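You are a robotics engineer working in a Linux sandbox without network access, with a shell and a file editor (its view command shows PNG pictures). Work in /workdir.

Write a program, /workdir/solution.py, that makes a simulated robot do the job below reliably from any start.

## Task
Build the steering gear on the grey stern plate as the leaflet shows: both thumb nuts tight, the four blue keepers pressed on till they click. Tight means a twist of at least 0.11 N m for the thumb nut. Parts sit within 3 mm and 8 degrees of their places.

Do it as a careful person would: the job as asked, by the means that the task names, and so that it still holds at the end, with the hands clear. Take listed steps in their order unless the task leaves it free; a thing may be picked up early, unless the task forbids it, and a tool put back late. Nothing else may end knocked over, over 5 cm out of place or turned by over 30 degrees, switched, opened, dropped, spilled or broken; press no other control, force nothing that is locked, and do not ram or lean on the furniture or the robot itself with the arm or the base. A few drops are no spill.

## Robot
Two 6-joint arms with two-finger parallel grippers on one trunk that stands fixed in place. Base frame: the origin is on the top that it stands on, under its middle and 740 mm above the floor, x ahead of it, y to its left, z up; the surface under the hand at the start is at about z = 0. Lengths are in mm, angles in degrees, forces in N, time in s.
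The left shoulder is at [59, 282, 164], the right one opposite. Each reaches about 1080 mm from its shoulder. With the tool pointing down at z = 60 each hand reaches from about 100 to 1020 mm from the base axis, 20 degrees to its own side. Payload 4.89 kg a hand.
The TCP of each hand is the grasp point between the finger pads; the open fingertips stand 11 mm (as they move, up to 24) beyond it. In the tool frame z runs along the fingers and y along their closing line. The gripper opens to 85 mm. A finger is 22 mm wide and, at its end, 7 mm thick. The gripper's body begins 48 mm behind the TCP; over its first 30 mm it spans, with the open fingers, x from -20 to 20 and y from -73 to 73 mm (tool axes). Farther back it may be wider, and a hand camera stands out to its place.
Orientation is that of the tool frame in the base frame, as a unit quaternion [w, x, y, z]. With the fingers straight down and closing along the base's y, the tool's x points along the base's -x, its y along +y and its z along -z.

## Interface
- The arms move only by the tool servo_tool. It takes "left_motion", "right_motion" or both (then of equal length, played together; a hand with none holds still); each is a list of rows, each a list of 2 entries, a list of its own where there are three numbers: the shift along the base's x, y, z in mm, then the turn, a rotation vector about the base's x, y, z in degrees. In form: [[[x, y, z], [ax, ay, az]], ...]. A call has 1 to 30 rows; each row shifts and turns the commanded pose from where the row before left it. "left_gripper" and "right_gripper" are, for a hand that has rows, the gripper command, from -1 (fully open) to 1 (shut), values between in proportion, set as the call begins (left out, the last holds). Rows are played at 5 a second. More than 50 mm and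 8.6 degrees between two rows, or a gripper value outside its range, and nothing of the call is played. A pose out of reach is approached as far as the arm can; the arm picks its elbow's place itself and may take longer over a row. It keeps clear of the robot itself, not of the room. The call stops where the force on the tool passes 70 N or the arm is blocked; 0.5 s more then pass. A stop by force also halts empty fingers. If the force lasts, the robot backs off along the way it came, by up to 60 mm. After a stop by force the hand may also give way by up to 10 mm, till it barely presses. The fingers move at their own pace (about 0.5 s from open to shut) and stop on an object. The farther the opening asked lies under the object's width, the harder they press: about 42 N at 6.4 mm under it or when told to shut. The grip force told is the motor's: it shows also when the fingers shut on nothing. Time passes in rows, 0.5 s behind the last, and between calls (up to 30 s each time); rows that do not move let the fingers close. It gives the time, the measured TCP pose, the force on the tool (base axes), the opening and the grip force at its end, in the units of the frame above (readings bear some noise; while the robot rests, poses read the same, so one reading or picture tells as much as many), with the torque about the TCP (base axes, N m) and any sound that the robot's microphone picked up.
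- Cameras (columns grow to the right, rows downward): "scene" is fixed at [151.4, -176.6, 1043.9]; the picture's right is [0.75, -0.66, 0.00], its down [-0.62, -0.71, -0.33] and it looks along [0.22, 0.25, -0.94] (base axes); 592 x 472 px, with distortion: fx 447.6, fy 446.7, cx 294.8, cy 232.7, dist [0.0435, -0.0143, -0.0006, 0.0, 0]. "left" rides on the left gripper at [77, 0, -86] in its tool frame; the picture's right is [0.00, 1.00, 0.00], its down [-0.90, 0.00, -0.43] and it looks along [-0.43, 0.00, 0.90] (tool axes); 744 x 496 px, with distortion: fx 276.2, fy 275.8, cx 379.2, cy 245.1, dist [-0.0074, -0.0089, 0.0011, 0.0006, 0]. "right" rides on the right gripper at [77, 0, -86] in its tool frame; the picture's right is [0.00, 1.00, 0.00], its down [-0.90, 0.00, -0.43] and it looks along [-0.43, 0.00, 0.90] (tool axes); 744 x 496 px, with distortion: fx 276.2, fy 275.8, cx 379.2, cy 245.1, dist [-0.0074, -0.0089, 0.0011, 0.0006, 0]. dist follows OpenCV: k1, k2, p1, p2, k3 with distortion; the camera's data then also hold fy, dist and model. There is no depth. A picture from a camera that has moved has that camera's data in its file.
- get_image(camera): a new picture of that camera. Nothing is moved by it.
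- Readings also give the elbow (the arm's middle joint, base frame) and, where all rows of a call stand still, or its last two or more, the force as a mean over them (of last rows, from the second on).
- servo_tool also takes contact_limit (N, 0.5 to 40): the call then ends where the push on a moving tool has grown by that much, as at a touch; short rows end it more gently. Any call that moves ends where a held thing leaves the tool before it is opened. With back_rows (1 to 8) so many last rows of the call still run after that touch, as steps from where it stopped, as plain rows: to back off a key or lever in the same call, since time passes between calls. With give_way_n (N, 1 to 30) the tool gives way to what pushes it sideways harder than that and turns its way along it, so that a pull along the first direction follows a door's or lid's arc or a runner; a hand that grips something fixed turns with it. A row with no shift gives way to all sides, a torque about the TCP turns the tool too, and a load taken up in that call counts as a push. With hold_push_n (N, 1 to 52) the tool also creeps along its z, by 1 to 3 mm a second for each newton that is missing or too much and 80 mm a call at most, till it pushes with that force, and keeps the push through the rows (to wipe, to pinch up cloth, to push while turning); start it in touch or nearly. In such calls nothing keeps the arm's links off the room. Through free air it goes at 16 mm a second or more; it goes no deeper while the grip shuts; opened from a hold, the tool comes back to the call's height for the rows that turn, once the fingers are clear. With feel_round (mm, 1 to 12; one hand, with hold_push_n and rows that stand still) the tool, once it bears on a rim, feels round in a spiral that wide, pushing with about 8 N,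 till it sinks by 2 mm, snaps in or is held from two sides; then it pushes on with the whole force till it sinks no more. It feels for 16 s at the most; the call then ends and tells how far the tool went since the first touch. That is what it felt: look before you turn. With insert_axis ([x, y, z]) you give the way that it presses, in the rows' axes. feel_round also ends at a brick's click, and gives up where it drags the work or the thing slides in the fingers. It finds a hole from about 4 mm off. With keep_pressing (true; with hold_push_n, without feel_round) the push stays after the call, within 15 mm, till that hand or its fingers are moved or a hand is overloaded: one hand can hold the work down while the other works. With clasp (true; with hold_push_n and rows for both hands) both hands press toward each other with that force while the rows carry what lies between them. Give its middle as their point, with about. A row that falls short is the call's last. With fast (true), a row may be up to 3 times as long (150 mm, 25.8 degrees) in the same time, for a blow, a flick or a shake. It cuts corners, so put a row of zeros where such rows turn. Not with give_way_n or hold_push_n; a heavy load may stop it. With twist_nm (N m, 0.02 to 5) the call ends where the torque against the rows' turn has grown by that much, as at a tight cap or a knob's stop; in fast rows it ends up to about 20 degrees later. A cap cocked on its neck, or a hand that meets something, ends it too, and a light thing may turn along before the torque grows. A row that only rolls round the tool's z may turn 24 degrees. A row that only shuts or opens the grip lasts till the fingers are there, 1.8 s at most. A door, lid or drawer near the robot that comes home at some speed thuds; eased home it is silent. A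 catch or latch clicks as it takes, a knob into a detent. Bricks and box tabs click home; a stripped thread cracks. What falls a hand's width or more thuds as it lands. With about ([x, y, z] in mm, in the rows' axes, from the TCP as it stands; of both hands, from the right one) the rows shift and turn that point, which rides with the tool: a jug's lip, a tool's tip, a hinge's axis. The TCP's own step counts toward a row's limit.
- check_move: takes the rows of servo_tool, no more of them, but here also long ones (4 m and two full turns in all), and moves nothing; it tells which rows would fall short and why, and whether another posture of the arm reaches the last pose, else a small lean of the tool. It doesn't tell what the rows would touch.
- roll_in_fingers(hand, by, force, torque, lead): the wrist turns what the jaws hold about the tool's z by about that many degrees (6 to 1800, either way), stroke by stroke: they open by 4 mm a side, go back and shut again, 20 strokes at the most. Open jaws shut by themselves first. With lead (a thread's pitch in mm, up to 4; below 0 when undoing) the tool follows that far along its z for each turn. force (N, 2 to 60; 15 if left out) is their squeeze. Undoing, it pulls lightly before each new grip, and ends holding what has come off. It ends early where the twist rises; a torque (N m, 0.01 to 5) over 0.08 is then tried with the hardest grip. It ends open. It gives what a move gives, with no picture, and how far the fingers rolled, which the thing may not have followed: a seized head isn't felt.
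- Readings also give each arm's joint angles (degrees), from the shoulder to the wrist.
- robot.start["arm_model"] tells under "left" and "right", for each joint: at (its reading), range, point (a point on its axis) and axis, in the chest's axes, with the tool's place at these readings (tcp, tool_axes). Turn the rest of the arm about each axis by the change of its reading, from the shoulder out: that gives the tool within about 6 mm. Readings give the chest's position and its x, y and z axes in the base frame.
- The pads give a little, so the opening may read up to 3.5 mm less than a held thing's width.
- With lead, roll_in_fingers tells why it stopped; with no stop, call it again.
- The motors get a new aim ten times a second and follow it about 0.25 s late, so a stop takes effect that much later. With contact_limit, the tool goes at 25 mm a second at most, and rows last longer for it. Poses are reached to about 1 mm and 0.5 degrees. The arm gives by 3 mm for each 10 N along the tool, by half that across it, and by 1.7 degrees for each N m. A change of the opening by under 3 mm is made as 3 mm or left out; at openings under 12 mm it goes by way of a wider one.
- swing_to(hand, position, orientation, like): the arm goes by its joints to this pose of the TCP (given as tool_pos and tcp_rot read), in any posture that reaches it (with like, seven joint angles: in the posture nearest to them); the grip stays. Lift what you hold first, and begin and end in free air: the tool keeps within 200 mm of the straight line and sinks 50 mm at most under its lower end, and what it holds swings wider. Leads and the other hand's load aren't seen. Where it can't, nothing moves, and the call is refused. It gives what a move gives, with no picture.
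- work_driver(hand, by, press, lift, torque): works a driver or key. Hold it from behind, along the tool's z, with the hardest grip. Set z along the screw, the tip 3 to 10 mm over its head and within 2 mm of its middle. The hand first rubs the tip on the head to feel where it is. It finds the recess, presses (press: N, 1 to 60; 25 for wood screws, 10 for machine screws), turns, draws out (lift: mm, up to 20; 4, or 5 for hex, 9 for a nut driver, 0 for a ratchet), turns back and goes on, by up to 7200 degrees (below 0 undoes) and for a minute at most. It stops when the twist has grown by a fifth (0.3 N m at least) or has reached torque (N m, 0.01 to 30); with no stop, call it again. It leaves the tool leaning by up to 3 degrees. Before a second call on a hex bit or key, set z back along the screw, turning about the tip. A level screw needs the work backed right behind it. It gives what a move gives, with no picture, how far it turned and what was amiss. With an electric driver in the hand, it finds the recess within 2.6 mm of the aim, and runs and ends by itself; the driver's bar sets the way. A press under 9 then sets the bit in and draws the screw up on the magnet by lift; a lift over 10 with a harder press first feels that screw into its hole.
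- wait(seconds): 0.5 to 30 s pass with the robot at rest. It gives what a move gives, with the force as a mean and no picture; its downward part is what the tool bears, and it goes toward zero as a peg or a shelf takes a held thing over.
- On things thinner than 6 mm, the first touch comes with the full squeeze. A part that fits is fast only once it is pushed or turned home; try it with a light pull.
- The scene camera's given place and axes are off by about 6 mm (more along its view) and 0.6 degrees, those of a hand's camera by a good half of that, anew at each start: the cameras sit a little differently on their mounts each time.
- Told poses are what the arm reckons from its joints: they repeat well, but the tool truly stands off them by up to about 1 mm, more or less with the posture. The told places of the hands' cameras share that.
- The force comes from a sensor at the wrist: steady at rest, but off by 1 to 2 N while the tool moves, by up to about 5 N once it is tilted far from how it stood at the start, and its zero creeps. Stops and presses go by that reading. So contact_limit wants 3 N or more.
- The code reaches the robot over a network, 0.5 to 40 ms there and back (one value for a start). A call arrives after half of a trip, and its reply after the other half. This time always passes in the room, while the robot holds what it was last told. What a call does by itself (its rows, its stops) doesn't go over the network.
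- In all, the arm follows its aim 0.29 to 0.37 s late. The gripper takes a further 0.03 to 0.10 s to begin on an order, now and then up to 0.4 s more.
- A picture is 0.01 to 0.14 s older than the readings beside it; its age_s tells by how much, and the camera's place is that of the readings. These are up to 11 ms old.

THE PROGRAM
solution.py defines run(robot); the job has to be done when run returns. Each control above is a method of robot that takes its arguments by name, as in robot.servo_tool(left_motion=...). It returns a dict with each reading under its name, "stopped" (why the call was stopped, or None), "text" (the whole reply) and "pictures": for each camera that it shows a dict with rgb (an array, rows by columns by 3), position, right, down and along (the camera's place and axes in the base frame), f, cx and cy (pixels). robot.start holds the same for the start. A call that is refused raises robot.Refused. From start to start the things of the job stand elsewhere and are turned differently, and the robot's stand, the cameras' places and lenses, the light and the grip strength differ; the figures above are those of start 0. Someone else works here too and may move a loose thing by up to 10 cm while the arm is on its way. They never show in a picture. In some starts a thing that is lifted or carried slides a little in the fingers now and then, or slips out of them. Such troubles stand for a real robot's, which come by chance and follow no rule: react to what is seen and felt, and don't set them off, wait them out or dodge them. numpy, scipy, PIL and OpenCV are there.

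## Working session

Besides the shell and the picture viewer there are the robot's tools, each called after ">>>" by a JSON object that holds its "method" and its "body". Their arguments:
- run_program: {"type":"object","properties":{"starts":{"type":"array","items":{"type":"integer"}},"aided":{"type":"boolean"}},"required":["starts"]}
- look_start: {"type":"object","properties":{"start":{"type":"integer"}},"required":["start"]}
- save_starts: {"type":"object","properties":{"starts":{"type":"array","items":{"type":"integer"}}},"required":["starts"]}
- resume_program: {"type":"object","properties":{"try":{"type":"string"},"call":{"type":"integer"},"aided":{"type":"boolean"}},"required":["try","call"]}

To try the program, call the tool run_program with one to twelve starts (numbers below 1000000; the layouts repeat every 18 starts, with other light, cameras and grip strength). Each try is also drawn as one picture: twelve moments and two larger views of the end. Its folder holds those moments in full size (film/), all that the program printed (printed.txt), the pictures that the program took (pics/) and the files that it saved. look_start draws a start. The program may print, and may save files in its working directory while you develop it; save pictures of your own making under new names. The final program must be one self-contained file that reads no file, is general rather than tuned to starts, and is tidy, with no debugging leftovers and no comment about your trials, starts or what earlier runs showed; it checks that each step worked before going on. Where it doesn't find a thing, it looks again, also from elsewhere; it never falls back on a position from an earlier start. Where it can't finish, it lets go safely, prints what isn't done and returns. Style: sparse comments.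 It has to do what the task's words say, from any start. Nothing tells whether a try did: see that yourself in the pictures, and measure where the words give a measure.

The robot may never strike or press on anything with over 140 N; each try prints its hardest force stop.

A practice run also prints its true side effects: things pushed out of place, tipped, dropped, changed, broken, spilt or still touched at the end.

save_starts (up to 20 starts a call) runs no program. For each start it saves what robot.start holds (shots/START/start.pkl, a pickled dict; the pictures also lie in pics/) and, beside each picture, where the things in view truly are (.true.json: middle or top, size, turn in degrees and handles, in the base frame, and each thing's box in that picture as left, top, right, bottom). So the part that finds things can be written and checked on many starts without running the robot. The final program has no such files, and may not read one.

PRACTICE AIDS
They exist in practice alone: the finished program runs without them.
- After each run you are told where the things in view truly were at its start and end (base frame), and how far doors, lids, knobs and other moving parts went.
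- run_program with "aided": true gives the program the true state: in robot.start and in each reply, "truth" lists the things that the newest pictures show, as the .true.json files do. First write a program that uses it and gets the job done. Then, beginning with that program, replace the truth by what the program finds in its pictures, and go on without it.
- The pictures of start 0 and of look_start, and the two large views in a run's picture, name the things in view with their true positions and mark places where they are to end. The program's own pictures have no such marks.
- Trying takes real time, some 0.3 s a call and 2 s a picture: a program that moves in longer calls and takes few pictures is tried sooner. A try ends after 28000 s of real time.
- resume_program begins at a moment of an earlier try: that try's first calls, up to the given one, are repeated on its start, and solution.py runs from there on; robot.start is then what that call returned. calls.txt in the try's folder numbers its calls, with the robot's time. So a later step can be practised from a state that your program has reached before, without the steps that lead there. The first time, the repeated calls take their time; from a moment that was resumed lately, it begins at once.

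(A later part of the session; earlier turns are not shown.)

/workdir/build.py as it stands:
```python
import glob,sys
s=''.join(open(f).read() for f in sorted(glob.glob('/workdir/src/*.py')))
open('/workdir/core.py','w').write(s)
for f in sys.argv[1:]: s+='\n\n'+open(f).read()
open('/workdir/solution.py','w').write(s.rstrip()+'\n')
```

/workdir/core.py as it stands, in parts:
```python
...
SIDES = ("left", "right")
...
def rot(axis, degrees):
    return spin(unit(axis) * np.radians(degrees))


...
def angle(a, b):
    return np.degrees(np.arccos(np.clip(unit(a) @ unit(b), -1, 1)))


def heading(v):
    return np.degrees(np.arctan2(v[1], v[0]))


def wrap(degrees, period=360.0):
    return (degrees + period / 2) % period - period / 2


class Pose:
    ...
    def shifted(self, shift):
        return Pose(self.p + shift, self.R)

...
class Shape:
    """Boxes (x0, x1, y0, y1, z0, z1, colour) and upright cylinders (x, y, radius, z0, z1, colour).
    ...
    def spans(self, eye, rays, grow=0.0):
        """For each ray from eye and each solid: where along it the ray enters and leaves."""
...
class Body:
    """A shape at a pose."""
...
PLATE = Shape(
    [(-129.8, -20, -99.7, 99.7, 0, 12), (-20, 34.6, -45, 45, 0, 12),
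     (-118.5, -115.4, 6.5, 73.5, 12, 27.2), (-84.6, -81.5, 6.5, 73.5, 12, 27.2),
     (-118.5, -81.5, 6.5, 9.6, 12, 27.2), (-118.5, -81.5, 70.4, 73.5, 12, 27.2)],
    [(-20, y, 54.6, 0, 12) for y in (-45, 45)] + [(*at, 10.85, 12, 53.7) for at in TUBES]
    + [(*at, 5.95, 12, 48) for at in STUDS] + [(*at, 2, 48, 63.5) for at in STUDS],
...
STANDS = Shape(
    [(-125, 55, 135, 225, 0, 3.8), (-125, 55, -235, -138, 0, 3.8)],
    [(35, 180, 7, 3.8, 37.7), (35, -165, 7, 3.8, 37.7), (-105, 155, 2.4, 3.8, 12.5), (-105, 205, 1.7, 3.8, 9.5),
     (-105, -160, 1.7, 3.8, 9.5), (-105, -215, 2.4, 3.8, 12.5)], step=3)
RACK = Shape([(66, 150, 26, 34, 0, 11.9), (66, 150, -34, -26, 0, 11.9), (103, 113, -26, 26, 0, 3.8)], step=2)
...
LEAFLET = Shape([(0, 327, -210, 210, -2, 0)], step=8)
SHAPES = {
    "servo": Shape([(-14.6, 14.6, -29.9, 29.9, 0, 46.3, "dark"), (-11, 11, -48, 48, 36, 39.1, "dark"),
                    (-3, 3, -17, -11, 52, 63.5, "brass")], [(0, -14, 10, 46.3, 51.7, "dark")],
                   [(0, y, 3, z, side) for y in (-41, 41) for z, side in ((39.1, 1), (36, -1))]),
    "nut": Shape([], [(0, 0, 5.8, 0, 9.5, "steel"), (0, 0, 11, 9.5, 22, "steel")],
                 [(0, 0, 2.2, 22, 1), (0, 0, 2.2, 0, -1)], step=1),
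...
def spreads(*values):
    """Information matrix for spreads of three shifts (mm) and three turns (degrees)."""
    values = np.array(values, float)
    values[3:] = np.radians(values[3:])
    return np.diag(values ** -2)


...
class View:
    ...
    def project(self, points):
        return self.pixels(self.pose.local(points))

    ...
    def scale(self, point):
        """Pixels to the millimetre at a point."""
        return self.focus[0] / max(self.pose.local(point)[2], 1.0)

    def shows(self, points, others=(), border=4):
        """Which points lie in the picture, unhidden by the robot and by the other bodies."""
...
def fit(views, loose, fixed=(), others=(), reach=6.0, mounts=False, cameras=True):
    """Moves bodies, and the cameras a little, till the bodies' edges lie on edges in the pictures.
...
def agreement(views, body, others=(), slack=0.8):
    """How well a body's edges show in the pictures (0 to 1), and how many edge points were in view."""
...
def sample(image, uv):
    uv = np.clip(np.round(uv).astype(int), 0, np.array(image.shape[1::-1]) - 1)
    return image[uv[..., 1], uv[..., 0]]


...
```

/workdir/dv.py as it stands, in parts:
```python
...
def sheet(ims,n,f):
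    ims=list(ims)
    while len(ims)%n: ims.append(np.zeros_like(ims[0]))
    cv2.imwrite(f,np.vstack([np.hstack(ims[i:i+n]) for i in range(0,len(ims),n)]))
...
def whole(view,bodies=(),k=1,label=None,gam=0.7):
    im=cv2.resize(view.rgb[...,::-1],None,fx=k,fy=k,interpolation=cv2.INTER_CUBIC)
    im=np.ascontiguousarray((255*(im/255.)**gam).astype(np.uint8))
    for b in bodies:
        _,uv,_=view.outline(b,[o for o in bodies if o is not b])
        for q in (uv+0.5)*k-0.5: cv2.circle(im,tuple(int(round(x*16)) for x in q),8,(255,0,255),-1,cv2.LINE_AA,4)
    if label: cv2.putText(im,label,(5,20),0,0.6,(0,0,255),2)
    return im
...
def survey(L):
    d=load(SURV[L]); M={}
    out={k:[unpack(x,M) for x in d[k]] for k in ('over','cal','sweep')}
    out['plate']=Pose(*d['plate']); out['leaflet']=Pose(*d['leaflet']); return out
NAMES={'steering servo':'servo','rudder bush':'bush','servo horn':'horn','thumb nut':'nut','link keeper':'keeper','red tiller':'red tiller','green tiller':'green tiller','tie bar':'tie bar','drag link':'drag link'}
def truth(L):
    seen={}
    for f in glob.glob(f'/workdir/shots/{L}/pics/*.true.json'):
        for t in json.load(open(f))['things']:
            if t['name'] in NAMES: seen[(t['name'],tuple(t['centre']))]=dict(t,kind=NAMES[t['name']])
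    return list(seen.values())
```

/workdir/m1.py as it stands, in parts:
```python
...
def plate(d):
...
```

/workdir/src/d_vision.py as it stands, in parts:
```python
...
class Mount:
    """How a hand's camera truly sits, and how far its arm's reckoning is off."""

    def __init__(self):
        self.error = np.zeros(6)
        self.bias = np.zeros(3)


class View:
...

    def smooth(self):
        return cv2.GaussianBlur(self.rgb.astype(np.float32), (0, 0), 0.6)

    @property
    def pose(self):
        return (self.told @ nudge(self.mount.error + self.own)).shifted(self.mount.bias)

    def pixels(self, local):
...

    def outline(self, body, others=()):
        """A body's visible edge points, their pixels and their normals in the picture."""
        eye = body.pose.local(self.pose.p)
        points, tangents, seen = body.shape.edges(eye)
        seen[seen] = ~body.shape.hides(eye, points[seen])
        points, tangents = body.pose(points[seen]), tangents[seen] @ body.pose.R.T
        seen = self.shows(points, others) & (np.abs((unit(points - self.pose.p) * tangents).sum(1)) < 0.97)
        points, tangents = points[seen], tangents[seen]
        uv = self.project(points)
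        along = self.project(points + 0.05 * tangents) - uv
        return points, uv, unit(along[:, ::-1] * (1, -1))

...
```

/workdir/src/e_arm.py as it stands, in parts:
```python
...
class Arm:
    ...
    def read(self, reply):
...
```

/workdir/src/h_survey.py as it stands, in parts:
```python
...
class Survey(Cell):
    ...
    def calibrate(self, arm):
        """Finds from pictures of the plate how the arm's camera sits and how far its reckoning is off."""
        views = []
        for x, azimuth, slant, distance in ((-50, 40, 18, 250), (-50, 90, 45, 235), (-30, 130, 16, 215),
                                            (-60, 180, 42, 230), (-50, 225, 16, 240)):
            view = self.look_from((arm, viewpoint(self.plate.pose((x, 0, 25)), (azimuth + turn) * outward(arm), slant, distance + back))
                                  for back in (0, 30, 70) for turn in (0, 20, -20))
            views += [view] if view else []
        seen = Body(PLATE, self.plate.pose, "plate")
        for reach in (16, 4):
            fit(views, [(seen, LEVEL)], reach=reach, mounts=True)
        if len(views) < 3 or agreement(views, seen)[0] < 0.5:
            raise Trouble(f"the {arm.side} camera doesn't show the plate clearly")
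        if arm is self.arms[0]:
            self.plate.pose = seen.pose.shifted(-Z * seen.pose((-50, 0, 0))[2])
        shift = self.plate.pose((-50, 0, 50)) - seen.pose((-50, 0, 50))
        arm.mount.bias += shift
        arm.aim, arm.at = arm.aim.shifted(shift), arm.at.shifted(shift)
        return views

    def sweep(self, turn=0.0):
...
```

View /workdir/v/a.png

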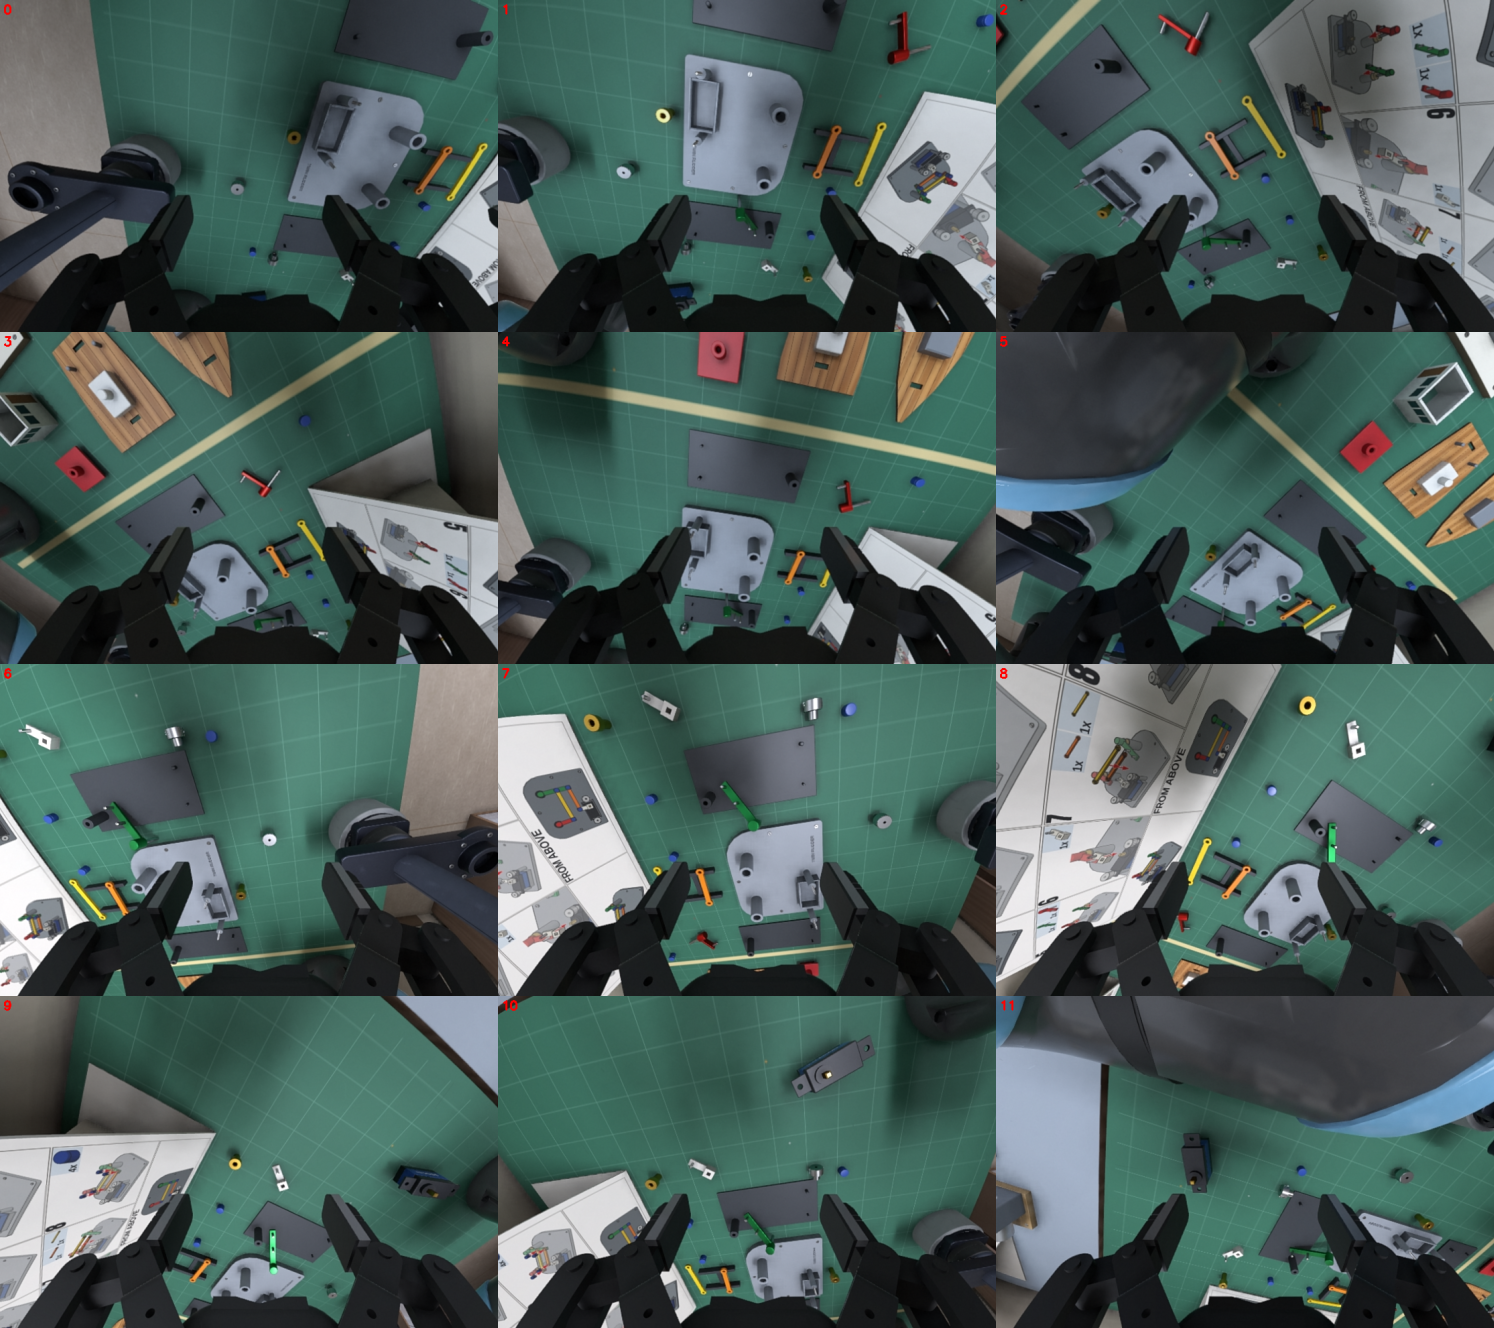

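```bash
cd /workdir && cat > t4.py <<'EOF'
from dv import *
import collections
S=collections.defaultdict(list)
for L in range(18):
    s=survey(L); P=s['plate']; vs=s['cal']+s['sweep']
    fx=[Body(PLATE,P),Body(STANDS,P),Body(RACK,P),Body(LEAFLET,s['leaflet'])]
    gain={}
    pts=P([(x,y,12.1) for x in range(-70,-15,10) for y in range(-80,81,10)])
    for side in SIDES:
        c=np.vstack([sample(v.rgb,v.project(pts))[v.shows(pts,fx)] for v in vs if v.side==side]).astype(float)
        m=np.median(c,0); gain[side]=np.median(c/c.mean(1,keepdims=True),0)*m.mean()
    print(L,gain)
    def add(name,pts):
        for v in vs:
            ok=v.shows(pts,fx)&(v.scale(pts[0])>0.7)
            S[name]+=list(sample(v.rgb,v.project(pts))[ok]/gain[v.side])
    add('plate',pts); add('stand',P([(x,y,4) for x in (-80,-40,0) for y in (-200,-160,150,200)]))
    add('mat',P([(x,y,0) for x in (-240,-160,80) for y in (-330,-270,-110,120,260)]))
    add('tape',P([(x,300,0.5) for x in (-100,0,100)]))
    for t in truth(L):
        c=np.array(t['centre']); k=t['kind']
        if k=='keeper': add(k,c+np.array([(0,0,6),(2,2,6),(0,0,0)]))
        if t['tilt']<3:
            if k=='bush': add(k,c+np.array([(6.5,0,14),(-6.5,0,14),(0,6.5,14)])); add('bushside',c+np.array([(0,0,-8.)]))
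            if k=='nut': add(k,c+np.array([(6.5,0,11),(-6.5,0,11),(0,6.5,11)]))
            if k=='servo': add(k,c+np.array([(0,0,14),(3,0,14)]))
            if k in('tie bar','drag link'): add(k,c+np.array([rot(Z,t['yaw'])@(x,0,2) for x in (-20,0,20)]))
            if k=='horn': add(k,c+np.array([rot(Z,t['yaw'])@(0,x,-5) for x in (-3,0,3)]))
    for k,(lo,hi) in (('red',(340,375)),('green',(100,150))):
        t=[t for t in truth(L) if t['kind']==k+' tiller'][0]
        for v in vs:
            c=np.array(t['centre'])
            if v.shows(c)[0] and v.scale(c)>0.7:
                u=v.project(c).astype(int); w=v.rgb[max(0,u[1]-35):u[1]+35,max(0,u[0]-35):u[0]+35].reshape(-1,3)/gain[v.side]
                sc=(w[:,0]-w[:,1]) if k=='red' else (w[:,1]-w[:,2])/(w.sum(1)+0.3)
                S[k]+=list(w[np.argsort(-sc)[:int(300*v.scale(c)**2):20]])
pickle.dump(dict(S),open('col.pkl','wb'))
im=np.full((900,1500,3),30,np.uint8)
for k,c in S.items():
    c=np.array(c,np.float32); h=cv2.cvtColor(c[None],cv2.COLOR_RGB2HSV)[0]
    if k=='red': h[:,0]=wrap(h[:,0])
    print(f'{k:10s}',len(c),'H',np.percentile(h[:,0],[2,10,50,90,98]).round(),'S',np.percentile(h[:,1],[2,10,50,90,98]).round(2),'V',np.percentile(h[:,2],[2,10,50,90,98]).round(2))
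EOF
python3 t4.py
```

```text
0 {'left': array([169.22, 173.  , 176.81]), 'right': array([150.75, 160.67, 170.52])}
1 {'left': array([174.87, 181.19, 184.98]), 'right': array([188.17, 197.96, 205.91])}
2 {'left': array([172.94, 179.06, 191.04]), 'right': array([139.77, 142.95, 150.29])}
3 {'left': array([167.12, 167.27, 171.58]), 'right': array([166.37, 170.3 , 172.34])}
4 {'left': array([194.98, 208.24, 213.25]), 'right': array([194.13, 204.26, 210.6 ])}
5 {'left': array([173.05, 177.86, 173.14]), 'right': array([163.93, 169.  , 166.04])}
6 {'left': array([188.85, 189.13, 186.02]), 'right': array([177.71, 177.19, 174.03])}
7 {'left': array([132.87, 145.1 , 163.04]), 'right': array([155.69, 163.38, 178.9 ])}
8 {'left': array([162.75, 171.34, 180.86]), 'right': array([169.53, 174.02, 177.36])}
9 {'left': array([157.32, 159.94, 155.77]), 'right': array([177.05, 178.05, 172.84])}
10 {'left': array([162.98, 171.31, 178.77]), 'right': array([177.85, 189.87, 195.28])}
11 {'left': array([136.69, 136.62, 135.72]), 'right': array([151.61, 148.33, 144.88])}
12 {'left': array([167.59, 176.97, 182.92]), 'right': array([168.95, 171.85, 178.18])}
13 {'left': array([159.41, 164.83, 176.82]), 'right': array([173.85, 180.02, 188.11])}
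14 {'left': array([119.87, 127.58, 130.07]), 'right': array([172.06, 180.05, 183.9 ])}
15 {'left': array([138.81, 142.68, 144.5 ]), 'right': array([163.72, 169.62, 169.71])}
16 {'left': array([168.36, 175.32, 181.36]), 'right': array([148.18, 152.31, 154.47])}
17 {'left': array([167.21, 172.  , 176.88]), 'right': array([161.06, 165.97, 168.98])}
plate      27943 H [  6.  25. 174. 320. 353.] S [0.   0.   0.01 0.01 0.02] V [0.68 0.82 0.99 1.12 1.19]
stand      2208 H [  5.  25. 174. 295. 350.] S [0.   0.01 0.02 0.04 0.51] V [0.3  0.38 0.48 0.6  0.74]
mat        1983 H [ 44.  76. 146. 149. 171.] S [0.2  0.28 0.36 0.41 0.54] V [0.31 0.47 0.75 0.94 1.11]
tape       313 H [  0.  11. 146. 359. 360.] S [0.16 0.33 0.41 0.68 0.74] V [0.19 0.24 0.69 1.21 1.32]
servo      238 H [  2.  10.  44. 337. 356.] S [0.01 0.02 0.04 0.08 0.72] V [0.18 0.28 0.38 0.57 0.68]
bush       1161 H [35. 38. 41. 50. 61.] S [0.1  0.4  0.66 0.74 0.8 ] V [0.51 0.62 0.94 1.48 1.6 ]
bushside   398 H [37. 42. 79. 87. 89.] S [0.14 0.67 0.79 0.87 0.95] V [0.16 0.22 0.32 0.64 1.52]
horn       515 H [15. 22. 36. 44. 84.] S [0.03 0.06 0.1  0.12 0.14] V [0.39 0.86 1.34 1.52 1.64]
tie bar    562 H [46. 46. 49. 54. 57.] S [0.49 0.61 0.75 0.84 0.87] V [1.11 1.26 1.43 1.56 1.68]
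drag link  905 H [23. 24. 27. 31. 35.] S [0.53 0.63 0.76 0.84 0.88] V [0.92 1.02 1.34 1.56 1.67]
nut        1007 H [ 18.  26.  33.  60. 219.] S [0.01 0.04 0.08 0.16 0.22] V [0.45 0.57 0.87 1.42 1.6 ]
keeper     2517 H [219. 222. 225. 228. 232.] S [0.22 0.39 0.59 0.66 0.72] V [0.45 0.61 0.96 1.19 1.31]
red        3557 H [ 2.  2.  3.  6. 28.] S [0.36 0.67 0.82 0.91 0.96] V [0.35 0.6  0.95 1.4  1.57]
green      3122 H [124. 132. 136. 138. 140.] S [0.57 0.66 0.81 1.   1.  ] V [0.17 0.23 0.42 0.87 1.23]
```

```bash
cd /workdir && python3 - <<'EOF'
s=open('src/d_vision.py').read()
s=s.replace('''    """How a hand's camera truly sits, and how far its arm's reckoning is off."""
''','''    """How a hand's camera truly sits, how it shows the plate's grey, and how far its arm's reckoning is off."""
''')
s=s.replace('''        self.bias = np.zeros(3)
''','''        self.bias = np.zeros(3)
        self.grey = np.full(3, 170.0, np.float32)
''')
s=s.replace('''    def smooth(self):
        return cv2.GaussianBlur(self.rgb.astype(np.float32), (0, 0), 0.6)
''','''    @functools.lru_cache(maxsize=30)
    def smooth(self):
        return cv2.GaussianBlur(self.rgb.astype(np.float32), (0, 0), 0.6)
''')
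s=s.replace('''    def outline(self, body, others=()):''','''    def depths(self, bodies, step=3):
        """For every few pixels: how far off the first known thing is, and which (-1 the table, -2 the robot)."""
        grid = np.stack(np.meshgrid(*[np.arange(step // 2, n + step // 2, step) for n in self.size]), -1)
        rays, eye = self.rays(grid), self.pose.p
        depth, which = eye[2] / np.maximum(-rays[:, 2], 1e-3), np.full(len(rays), -1)
        for i, body in list(enumerate(bodies)) + [(-2, body) for body in self.blockers]:
            to = body.middle - eye
            along = np.maximum(rays @ to, 0)
            test = np.flatnonzero(to @ to - along ** 2 < (body.shape.radius + 3) ** 2)
            near, far = body.shape.spans(body.pose.local(eye), rays[test] @ body.pose.R, 1.5)
            hit = np.where((near < far) & (far > 0), near, np.inf).min(1)
            first = hit < depth[test]
            depth[test[first]], which[test[first]] = hit[first], i
        for *centre, radius in self.balls:
            to = centre - eye
            hit = (rays @ to > 0) & (to @ to - (rays @ to) ** 2 < (radius + 8) ** 2)
            depth[hit], which[hit] = 0, -2
        return depth.reshape(grid.shape[:2]), which.reshape(grid.shape[:2])

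    def outline(self, body, others=()):''')
open('src/d_vision.py','w').write(s)
s=open('src/h_survey.py').read()
s=s.replace('''        arm.aim, arm.at = arm.aim.shifted(shift), arm.at.shifted(shift)
''','''        arm.aim, arm.at = arm.aim.shifted(shift), arm.at.shifted(shift)
        arm.mount.grey = plate_grey(views, self.plate)
''')
open('src/h_survey.py','w').write(s)
s=open('dv.py').read()
s=s.replace("out['plate']=Pose(*d['plate']); out['leaflet']=Pose(*d['leaflet']); return out","""out['plate']=P=Pose(*d['plate']); out['leaflet']=Pose(*d['leaflet'])
    out['fixtures']=[Body(PLATE,P,'plate'),Body(STANDS,P,'stands'),Body(RACK,P,'rack'),Body(LEAFLET,out['leaflet'],'leaflet')]
    for side,m in M.items(): m.grey=plate_grey([v for v in out['cal'] if v.side==side],out['fixtures'][0])
    return out""")
open('dv.py','w').write(s)
EOF
cat >> src/g_find.py <<'EOF'


def plate_grey(views, plate):
    points = plate.pose([(x, y, 12.2) for x in range(-70, -15, 10) for y in range(-80, 81, 10)])
    return np.median(np.vstack([sample(view.smooth(), view.project(points))[view.shows(points, [plate])]
                                for view in views]), axis=0).astype(np.float32)


# ---------------------------------------------------------------- finding the parts

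VOXEL = 3.0
LOOKALIKES = {"servo": ("stands", "rack", "plate", "leaflet"), "horn": ("plate", "leaflet"), "nut": ("rack", "leaflet")}


def colour_masks(view):
    """For each kind of part, the pixels that may belong to one."""
    image = view.smooth() / view.mount.grey
    hue, rich, light = cv2.split(cv2.cvtColor(image, cv2.COLOR_RGB2HSV))
    small = cv2.resize(view.rgb, None, fx=0.5, fy=0.5, interpolation=cv2.INTER_AREA)
    round_about = cv2.resize(cv2.medianBlur(small, 45), tuple(view.size)) / view.mount.grey
    ratio = np.log((image + 0.06) / (round_about + 0.06))
    odd = (np.abs(ratio.mean(2)) > 0.25) | (ratio.std(2) > 0.07)
    odd = cv2.morphologyEx(odd.astype(np.uint8), cv2.MORPH_OPEN, np.ones((3, 3))) > 0

    def tint(low, high, least, lightest=0.12):
        return ((hue - low) % 360 < high - low) & (rich > least) & (light > lightest)

    masks = {"red tiller": tint(-15, 14, 0.45), "green tiller": tint(112, 143, 0.52, 0.08),
             "drag link": tint(16, 35, 0.45), "tie bar": tint(43, 64, 0.45, 0.6),
             "keeper": tint(208, 245, 0.3, 0.25), "bush": tint(33, 46, 0.45) | tint(33, 108, 0.5) & (light < 0.9)}
    plain = ~np.any(list(masks.values()), axis=0)
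    masks["servo"] = (light < 0.75) & (rich < 0.22) | (light < 0.1) | tint(190, 260, 0.2, 0) & (light < 0.75)
    masks["horn"] = (rich < 0.2) & (light > 0.75) | odd & (rich < 0.24) & (light > 0.4)
    masks["nut"] = odd & plain
    return masks


def clouds(views, known, kinds, low, high):
    """For each kind, the clumps of space between two corners that most views show in its colour, biggest first."""
    axes = [np.arange(a, b, VOXEL, dtype=np.float32) for a, b in zip(low, high)]
    points = np.stack(np.meshgrid(*axes, indexing="ij"), -1).reshape(-1, 3)
    alive = np.arange(len(points))
    yes, no = np.zeros((2, len(kinds), len(points)), np.float32)
    names = np.array([body.name for body in known] + ["robot", "table"])
    for view in views:
        depth, which = view.depths(known)
        local = view.pose.local(points[alive]).astype(np.float32)
        uv = np.round(view.pixels(local)).astype(int)
        inside = np.flatnonzero((local[:, 2] > 40) & (uv >= 0).all(1) & (uv < view.size).all(1))
        distance = np.linalg.norm(local[inside], axis=1)
        visible = distance < depth[uv[inside, 1] // 3, uv[inside, 0] // 3] + 1
        at, (u, v) = alive[inside[visible]], uv[inside[visible]].T
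        weight = np.minimum(1.0, 330 / distance[visible]) ** 2
        masks = colour_masks(view)
        for k, kind in enumerate(kinds):
            hit = cv2.dilate(masks[kind].astype(np.uint8), np.ones((3, 3)))[v, u] > 0
            doubtful = np.isin(names, (*LOOKALIKES.get(kind, ()), kind))[which[v // 3, u // 3]]
            yes[k, at] += weight * (hit & ~doubtful)
            no[k, at] += weight * ~hit
        alive = alive[(no[:, alive] < 2.5 + yes[:, alive]).any(0)]
    found = {}
    for k, kind in enumerate(kinds):
        solid = (yes[k] > min(1.6, 0.5 * len(views))) & (no[k] < 0.4 * yes[k])
        for body in known:
            solid[solid] = body.distance(points[solid], 5) > (4 if kind in LOOKALIKES and body.name != "stands" else 0)
        labels, count = ndimage.label(solid.reshape([len(axis) for axis in axes]), np.ones((3, 3, 3)))
        labels = labels.ravel()[solid]
        clumps = [points[solid][labels == i].astype(float) for i in range(1, count + 1)]
        found[kind] = sorted((clump for clump in clumps if len(clump) >= 8), key=len, reverse=True)
    return found
EOF
python3 build.py && cat > t5.py <<'EOF'
from dv import *
import sys
for L in map(int,sys.argv[1:]):
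    s=survey(L); P=s['plate']; vs=s['sweep']+s['cal']
    t=time.time()
    c=clouds(vs,s['fixtures'],list(SHAPES),(max(30,P.p[0]-340),P.p[1]-480,1.5),(P.p[0]+320,P.p[1]+295,68))
    print('L',L,round(time.time()-t,1))
    T=truth(L)
    for k,cl in c.items():
        out=[]
        for x in cl[:8]:
            m=x.mean(0); tt=min(T,key=lambda t:np.linalg.norm(t['centre'][:2]-m[:2])); d=np.linalg.norm(tt['centre'][:2]-m[:2])
            out.append(f"{len(x)}"+(f"[ok {d:.0f} z{m[2]:.0f}]" if tt['kind']==k and d<25 else f"({tt['kind'][:5] if d<40 else m.round().astype(int).tolist()})"))
        print('  ',k,' '.join(out),len(cl))
EOF
python3 t5.py 7 3 15
```

```text
L 7 13.4
   servo 5513([43, 13, 38]) 5317[ok 1 z29] 438([133, -383, 18]) 308([624, -247, 22]) 198([89, 355, 6]) 193([662, -244, 61]) 175(nut) 135([275, -339, 63]) 30
   nut 15305([313, 325, 27]) 7018(servo) 4412([374, -30, 18]) 2504([44, 3, 56]) 1996([260, 123, 32]) 1882([629, -256, 40]) 1145([67, 3, 9]) 1140([658, 199, 48]) 57
   bush 314[ok 2 z18] 239[ok 2 z18] 178(tie b) 94([589, -127, 48]) 57([602, 68, 64]) 20(servo) 16(drag ) 14(tie b) 9
   red tiller 585[ok 15 z11] 300([281, 363, 20]) 46([596, -108, 58]) 3
   green tiller 674[ok 9 z27] 1
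   horn 815([655, 195, 41]) 656([607, -245, 29]) 577[ok 5 z9] 330(nut) 300([642, -251, 42]) 265(servo) 235(nut) 138([587, 180, 44]) 34
   tie bar 719[ok 1 z6] 83([588, -126, 48]) 43(bush) 8([593, 65, 67]) 4
   drag link 1034[ok 2 z15] 65([584, -132, 37]) 52([597, 70, 57]) 44([536, 362, 7]) 4
   keeper 147[ok 1 z9] 134[ok 0 z9] 127[ok 1 z9] 121[ok 2 z9] 74([588, 94, 43]) 8([586, -117, 36]) 6
L 3 15.7
   servo 5440[ok 3 z30] 5020([41, 15, 38]) 1058([624, -177, 43]) 337([641, 250, 42]) 261([77, 352, 6]) 225([131, -381, 17]) 154(keepe) 110(nut) 30
   nut 15120([373, 323, 26]) 5643([45, 2, 36]) 5095(servo) 3102([342, -75, 17]) 3044([551, -56, 16]) 2780[ok 19 z20] 1646([259, 125, 33]) 1500([631, 253, 42]) 59
   bush 373[ok 2 z23] 366(tie b) 338[ok 3 z10] 147([574, -66, 48]) 75([596, 129, 64]) 26(servo) 20(drag ) 13([451, 28, 12]) 10
   red tiller 460[ok 16 z11] 283([278, 362, 20]) 42([582, -46, 58]) 3
   green tiller 763[ok 17 z10] 1
   horn 2643([586, -145, 20]) 1982([40, -1, 24]) 678[ok 3 z10] 601([642, 249, 43]) 512([636, -207, 57]) 429(nut) 301(nut) 287([409, -144, 11]) 41
   tie bar 1001[ok 4 z16] 141([574, -66, 48]) 37([596, 129, 65]) 3
   drag link 1044[ok 2 z16] 100([567, -71, 37]) 73([589, 130, 58]) 44([532, 362, 7]) 4
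   keeper 144[ok 2 z10] 134[ok 2 z11] 133[ok 2 z9] 119[ok 2 z9] 36([587, 158, 41]) 13(servo) 6
L 15 15.7
   servo 6787[ok 3 z30] 4855([41, 2, 38]) 1783([123, -390, 21]) 322(nut) 158([562, -252, 13]) 145([509, -140, 4]) 112(red t) 107(nut) 29
   nut 16696([371, 273, 32]) 7079(servo) 4301([302, -58, 20]) 2288([199, 58, 30]) 1968([41, 1, 56]) 1856[ok 16 z15] 1653([573, 188, 38]) 1628([122, -370, 22]) 59
   bush 360[ok 1 z23] 295(tie b) 260[ok 2 z12] 141([531, -133, 49]) 60([545, 62, 63]) 35(servo) 33(drag ) 20([402, 62, 14]) 8
   red tiller 601[ok 13 z12] 329([230, 313, 18]) 46([540, -115, 56]) 3
   green tiller 716[ok 13 z10] 1
   horn 1188([580, -262, 40]) 936([536, 173, 35]) 786(nut) 676([509, -216, 27]) 644[ok 4 z12] 458(tie b) 349(nut) 150([203, 167, 10]) 34
   tie bar 827[ok 5 z7] 127([531, -133, 48]) 20([544, 61, 64]) 15(bush) 4
   drag link 1207[ok 2 z17] 92([526, -140, 37]) 75([539, 62, 56]) 48([482, 312, 8]) 4
   keeper 480(servo) 129[ok 1 z9] 124[ok 2 z9] 114[ok 2 z9] 104[ok 2 z8] 62([530, 86, 42]) 6
```

```bash
cd /workdir && python3 - <<'EOF'
from dv import *
s=survey(3); ims=[]
for v in (s['sweep'][1],s['sweep'][8]):
    m=colour_masks(v); d,w=v.depths(s['fixtures'])
    ims.append(whole(v,s['fixtures'],gam=0.9))
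    im=np.dstack([m['servo'],m['nut'],m['horn']]).astype(np.uint8)*255
    w=cv2.resize(w.astype(np.int16),(744,498),interpolation=cv2.INTER_NEAREST)[:496]
    im[w==-2]=im[w==-2]//4+60
    ims.append(im)
sheet(ims,2,'v/a.png')
EOF
```

```text
(no output)
```

View /workdir/v/a.png

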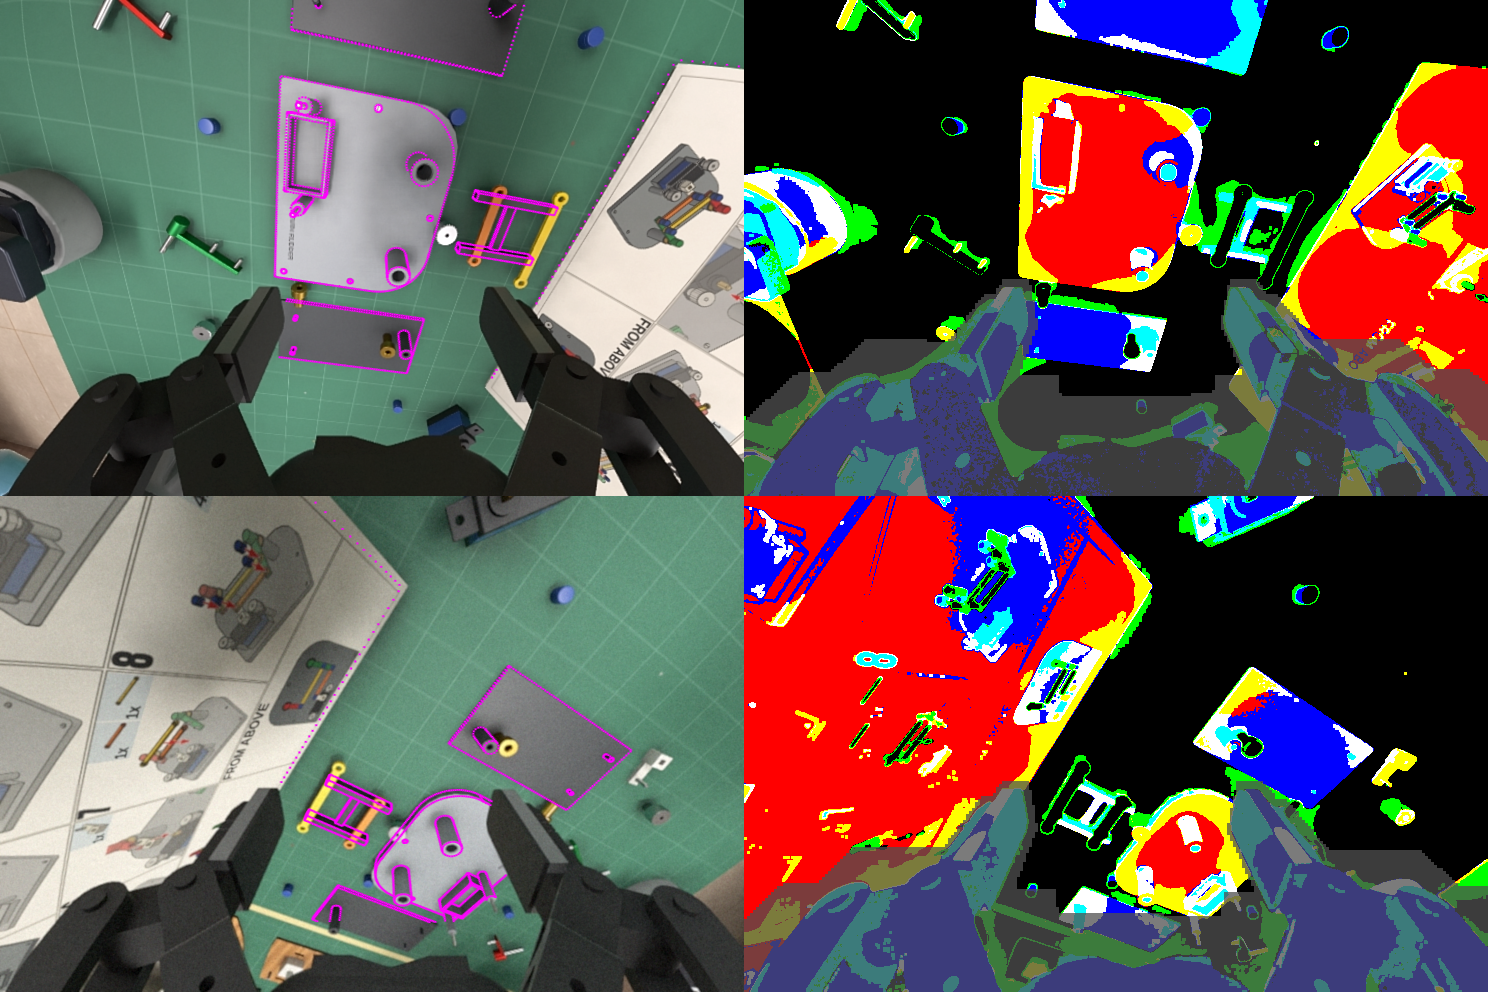

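```bash
cd /workdir && python3 - <<'EOF'
from dv import *
def rect(v,pose,xs,ys):
    g=np.stack(np.meshgrid(xs,ys,[0.],indexing='ij'),-1)[:,:,0]
    uv=v.project(pose(g.reshape(-1,3))).reshape(len(xs),len(ys),2).astype(np.float32)
    return cv2.remap(v.rgb[...,::-1],uv[...,0],uv[...,1],cv2.INTER_CUBIC)
s=survey(12)
lp=Pose((664-96.5,30,0),rot(Y,-54))
ims=[]
for v in (s['sweep'][2],s['sweep'][8],s['sweep'][3]):
    im=rect(v,lp,np.arange(130,-20,-0.5),np.arange(230,-230,-0.5)); 
    for y in (40,880): im[::6,y]=(0,0,255)
    im[260,::6]=(0,0,255)
    ims.append(im)
a=np.vstack(ims)
s=survey(7)
b=[]
for v in (s['sweep'][0],s['sweep'][6],s['sweep'][5]):
    im=rect(v,Pose(),np.arange(200,-100,-1.),np.arange(300,-300,-1.))
    for k in range(0,600,50): im[::4,k]=(0,0,255)
    for k in range(0,300,50): im[k,::4]=(0,0,255)
    b.append(im)
cv2.imwrite('v/a.png',np.hstack([a,np.vstack(b)]))
EOF
```

```text
(no output)
```

View /workdir/v/a.png

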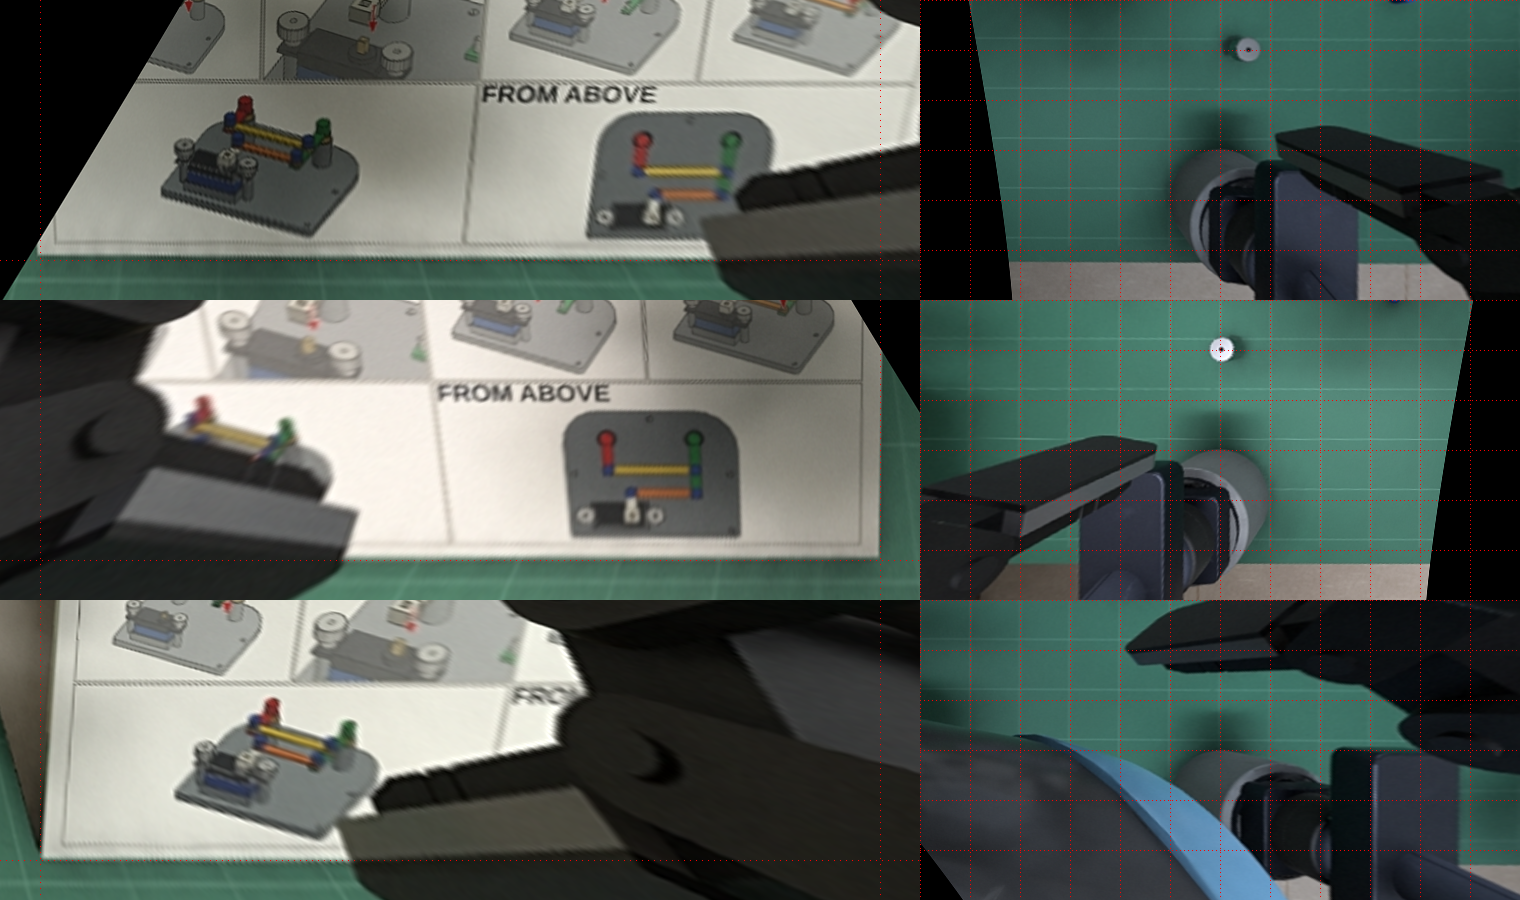

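```bash
cd /workdir && python3 - <<'EOF'
from dv import *
def rect(v,pose,xs,ys):
    g=np.stack(np.meshgrid(xs,ys,[0.],indexing='ij'),-1)[:,:,0]
    uv=v.project(pose(g.reshape(-1,3))).reshape(len(xs),len(ys),2).astype(np.float32)
    return cv2.remap(v.rgb[...,::-1],uv[...,0],uv[...,1],cv2.INTER_CUBIC)
for L in (12,2,7):
    s=survey(L); vs=s['over']+s['sweep']+s['cal']
    sh=Shape([(0,297,-210,210,-2,0)],lines=[((7,-202,0),(7,202,0),1),((7,-202,0),(200,-202,0),1),((7,202,0),(200,202,0),1)],step=6)
    b=Body(sh,Pose(s['leaflet'].p,rot(Z,heading(s['leaflet'].R[:,0]))@rot(Y,-62)))
    fit(vs,[(b,spreads(8,8,8,0.1,5,2))],reach=14,cameras=False)
    print(L,b.pose.p,90-angle(b.pose.R[:,0],Z),heading(b.pose.R[:,0]),agreement(vs,b))
    if L==12:
        ims=[]
        for v in (s['over'][0],s['sweep'][2],s['sweep'][8]):
            im=rect(v,b.pose,np.arange(320,-20,-1.),np.arange(230,-230,-1.)); 
            for y in (20,440): im[::6,y]=(0,0,255)
            im[320,::6]=(0,0,255); im[23,::6]=(0,0,255)
            ims.append(im)
        cv2.imwrite('v/a.png',np.hstack(ims))
EOF
```

```text
12 [568.03  31.22   5.25] 60.398015247216186 -0.2933689910005262 (np.float64(0.787320459433514), 3226)
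2 [ 540.55 -145.4     4.98] 60.25478195179123 7.507596174925253e-05 (np.float64(0.7959203268472924), 3406)
7 [568.61 -27.47   5.03] 60.07409135406472 -1.372823885435085 (np.float64(0.7918869196807511), 3157)
```

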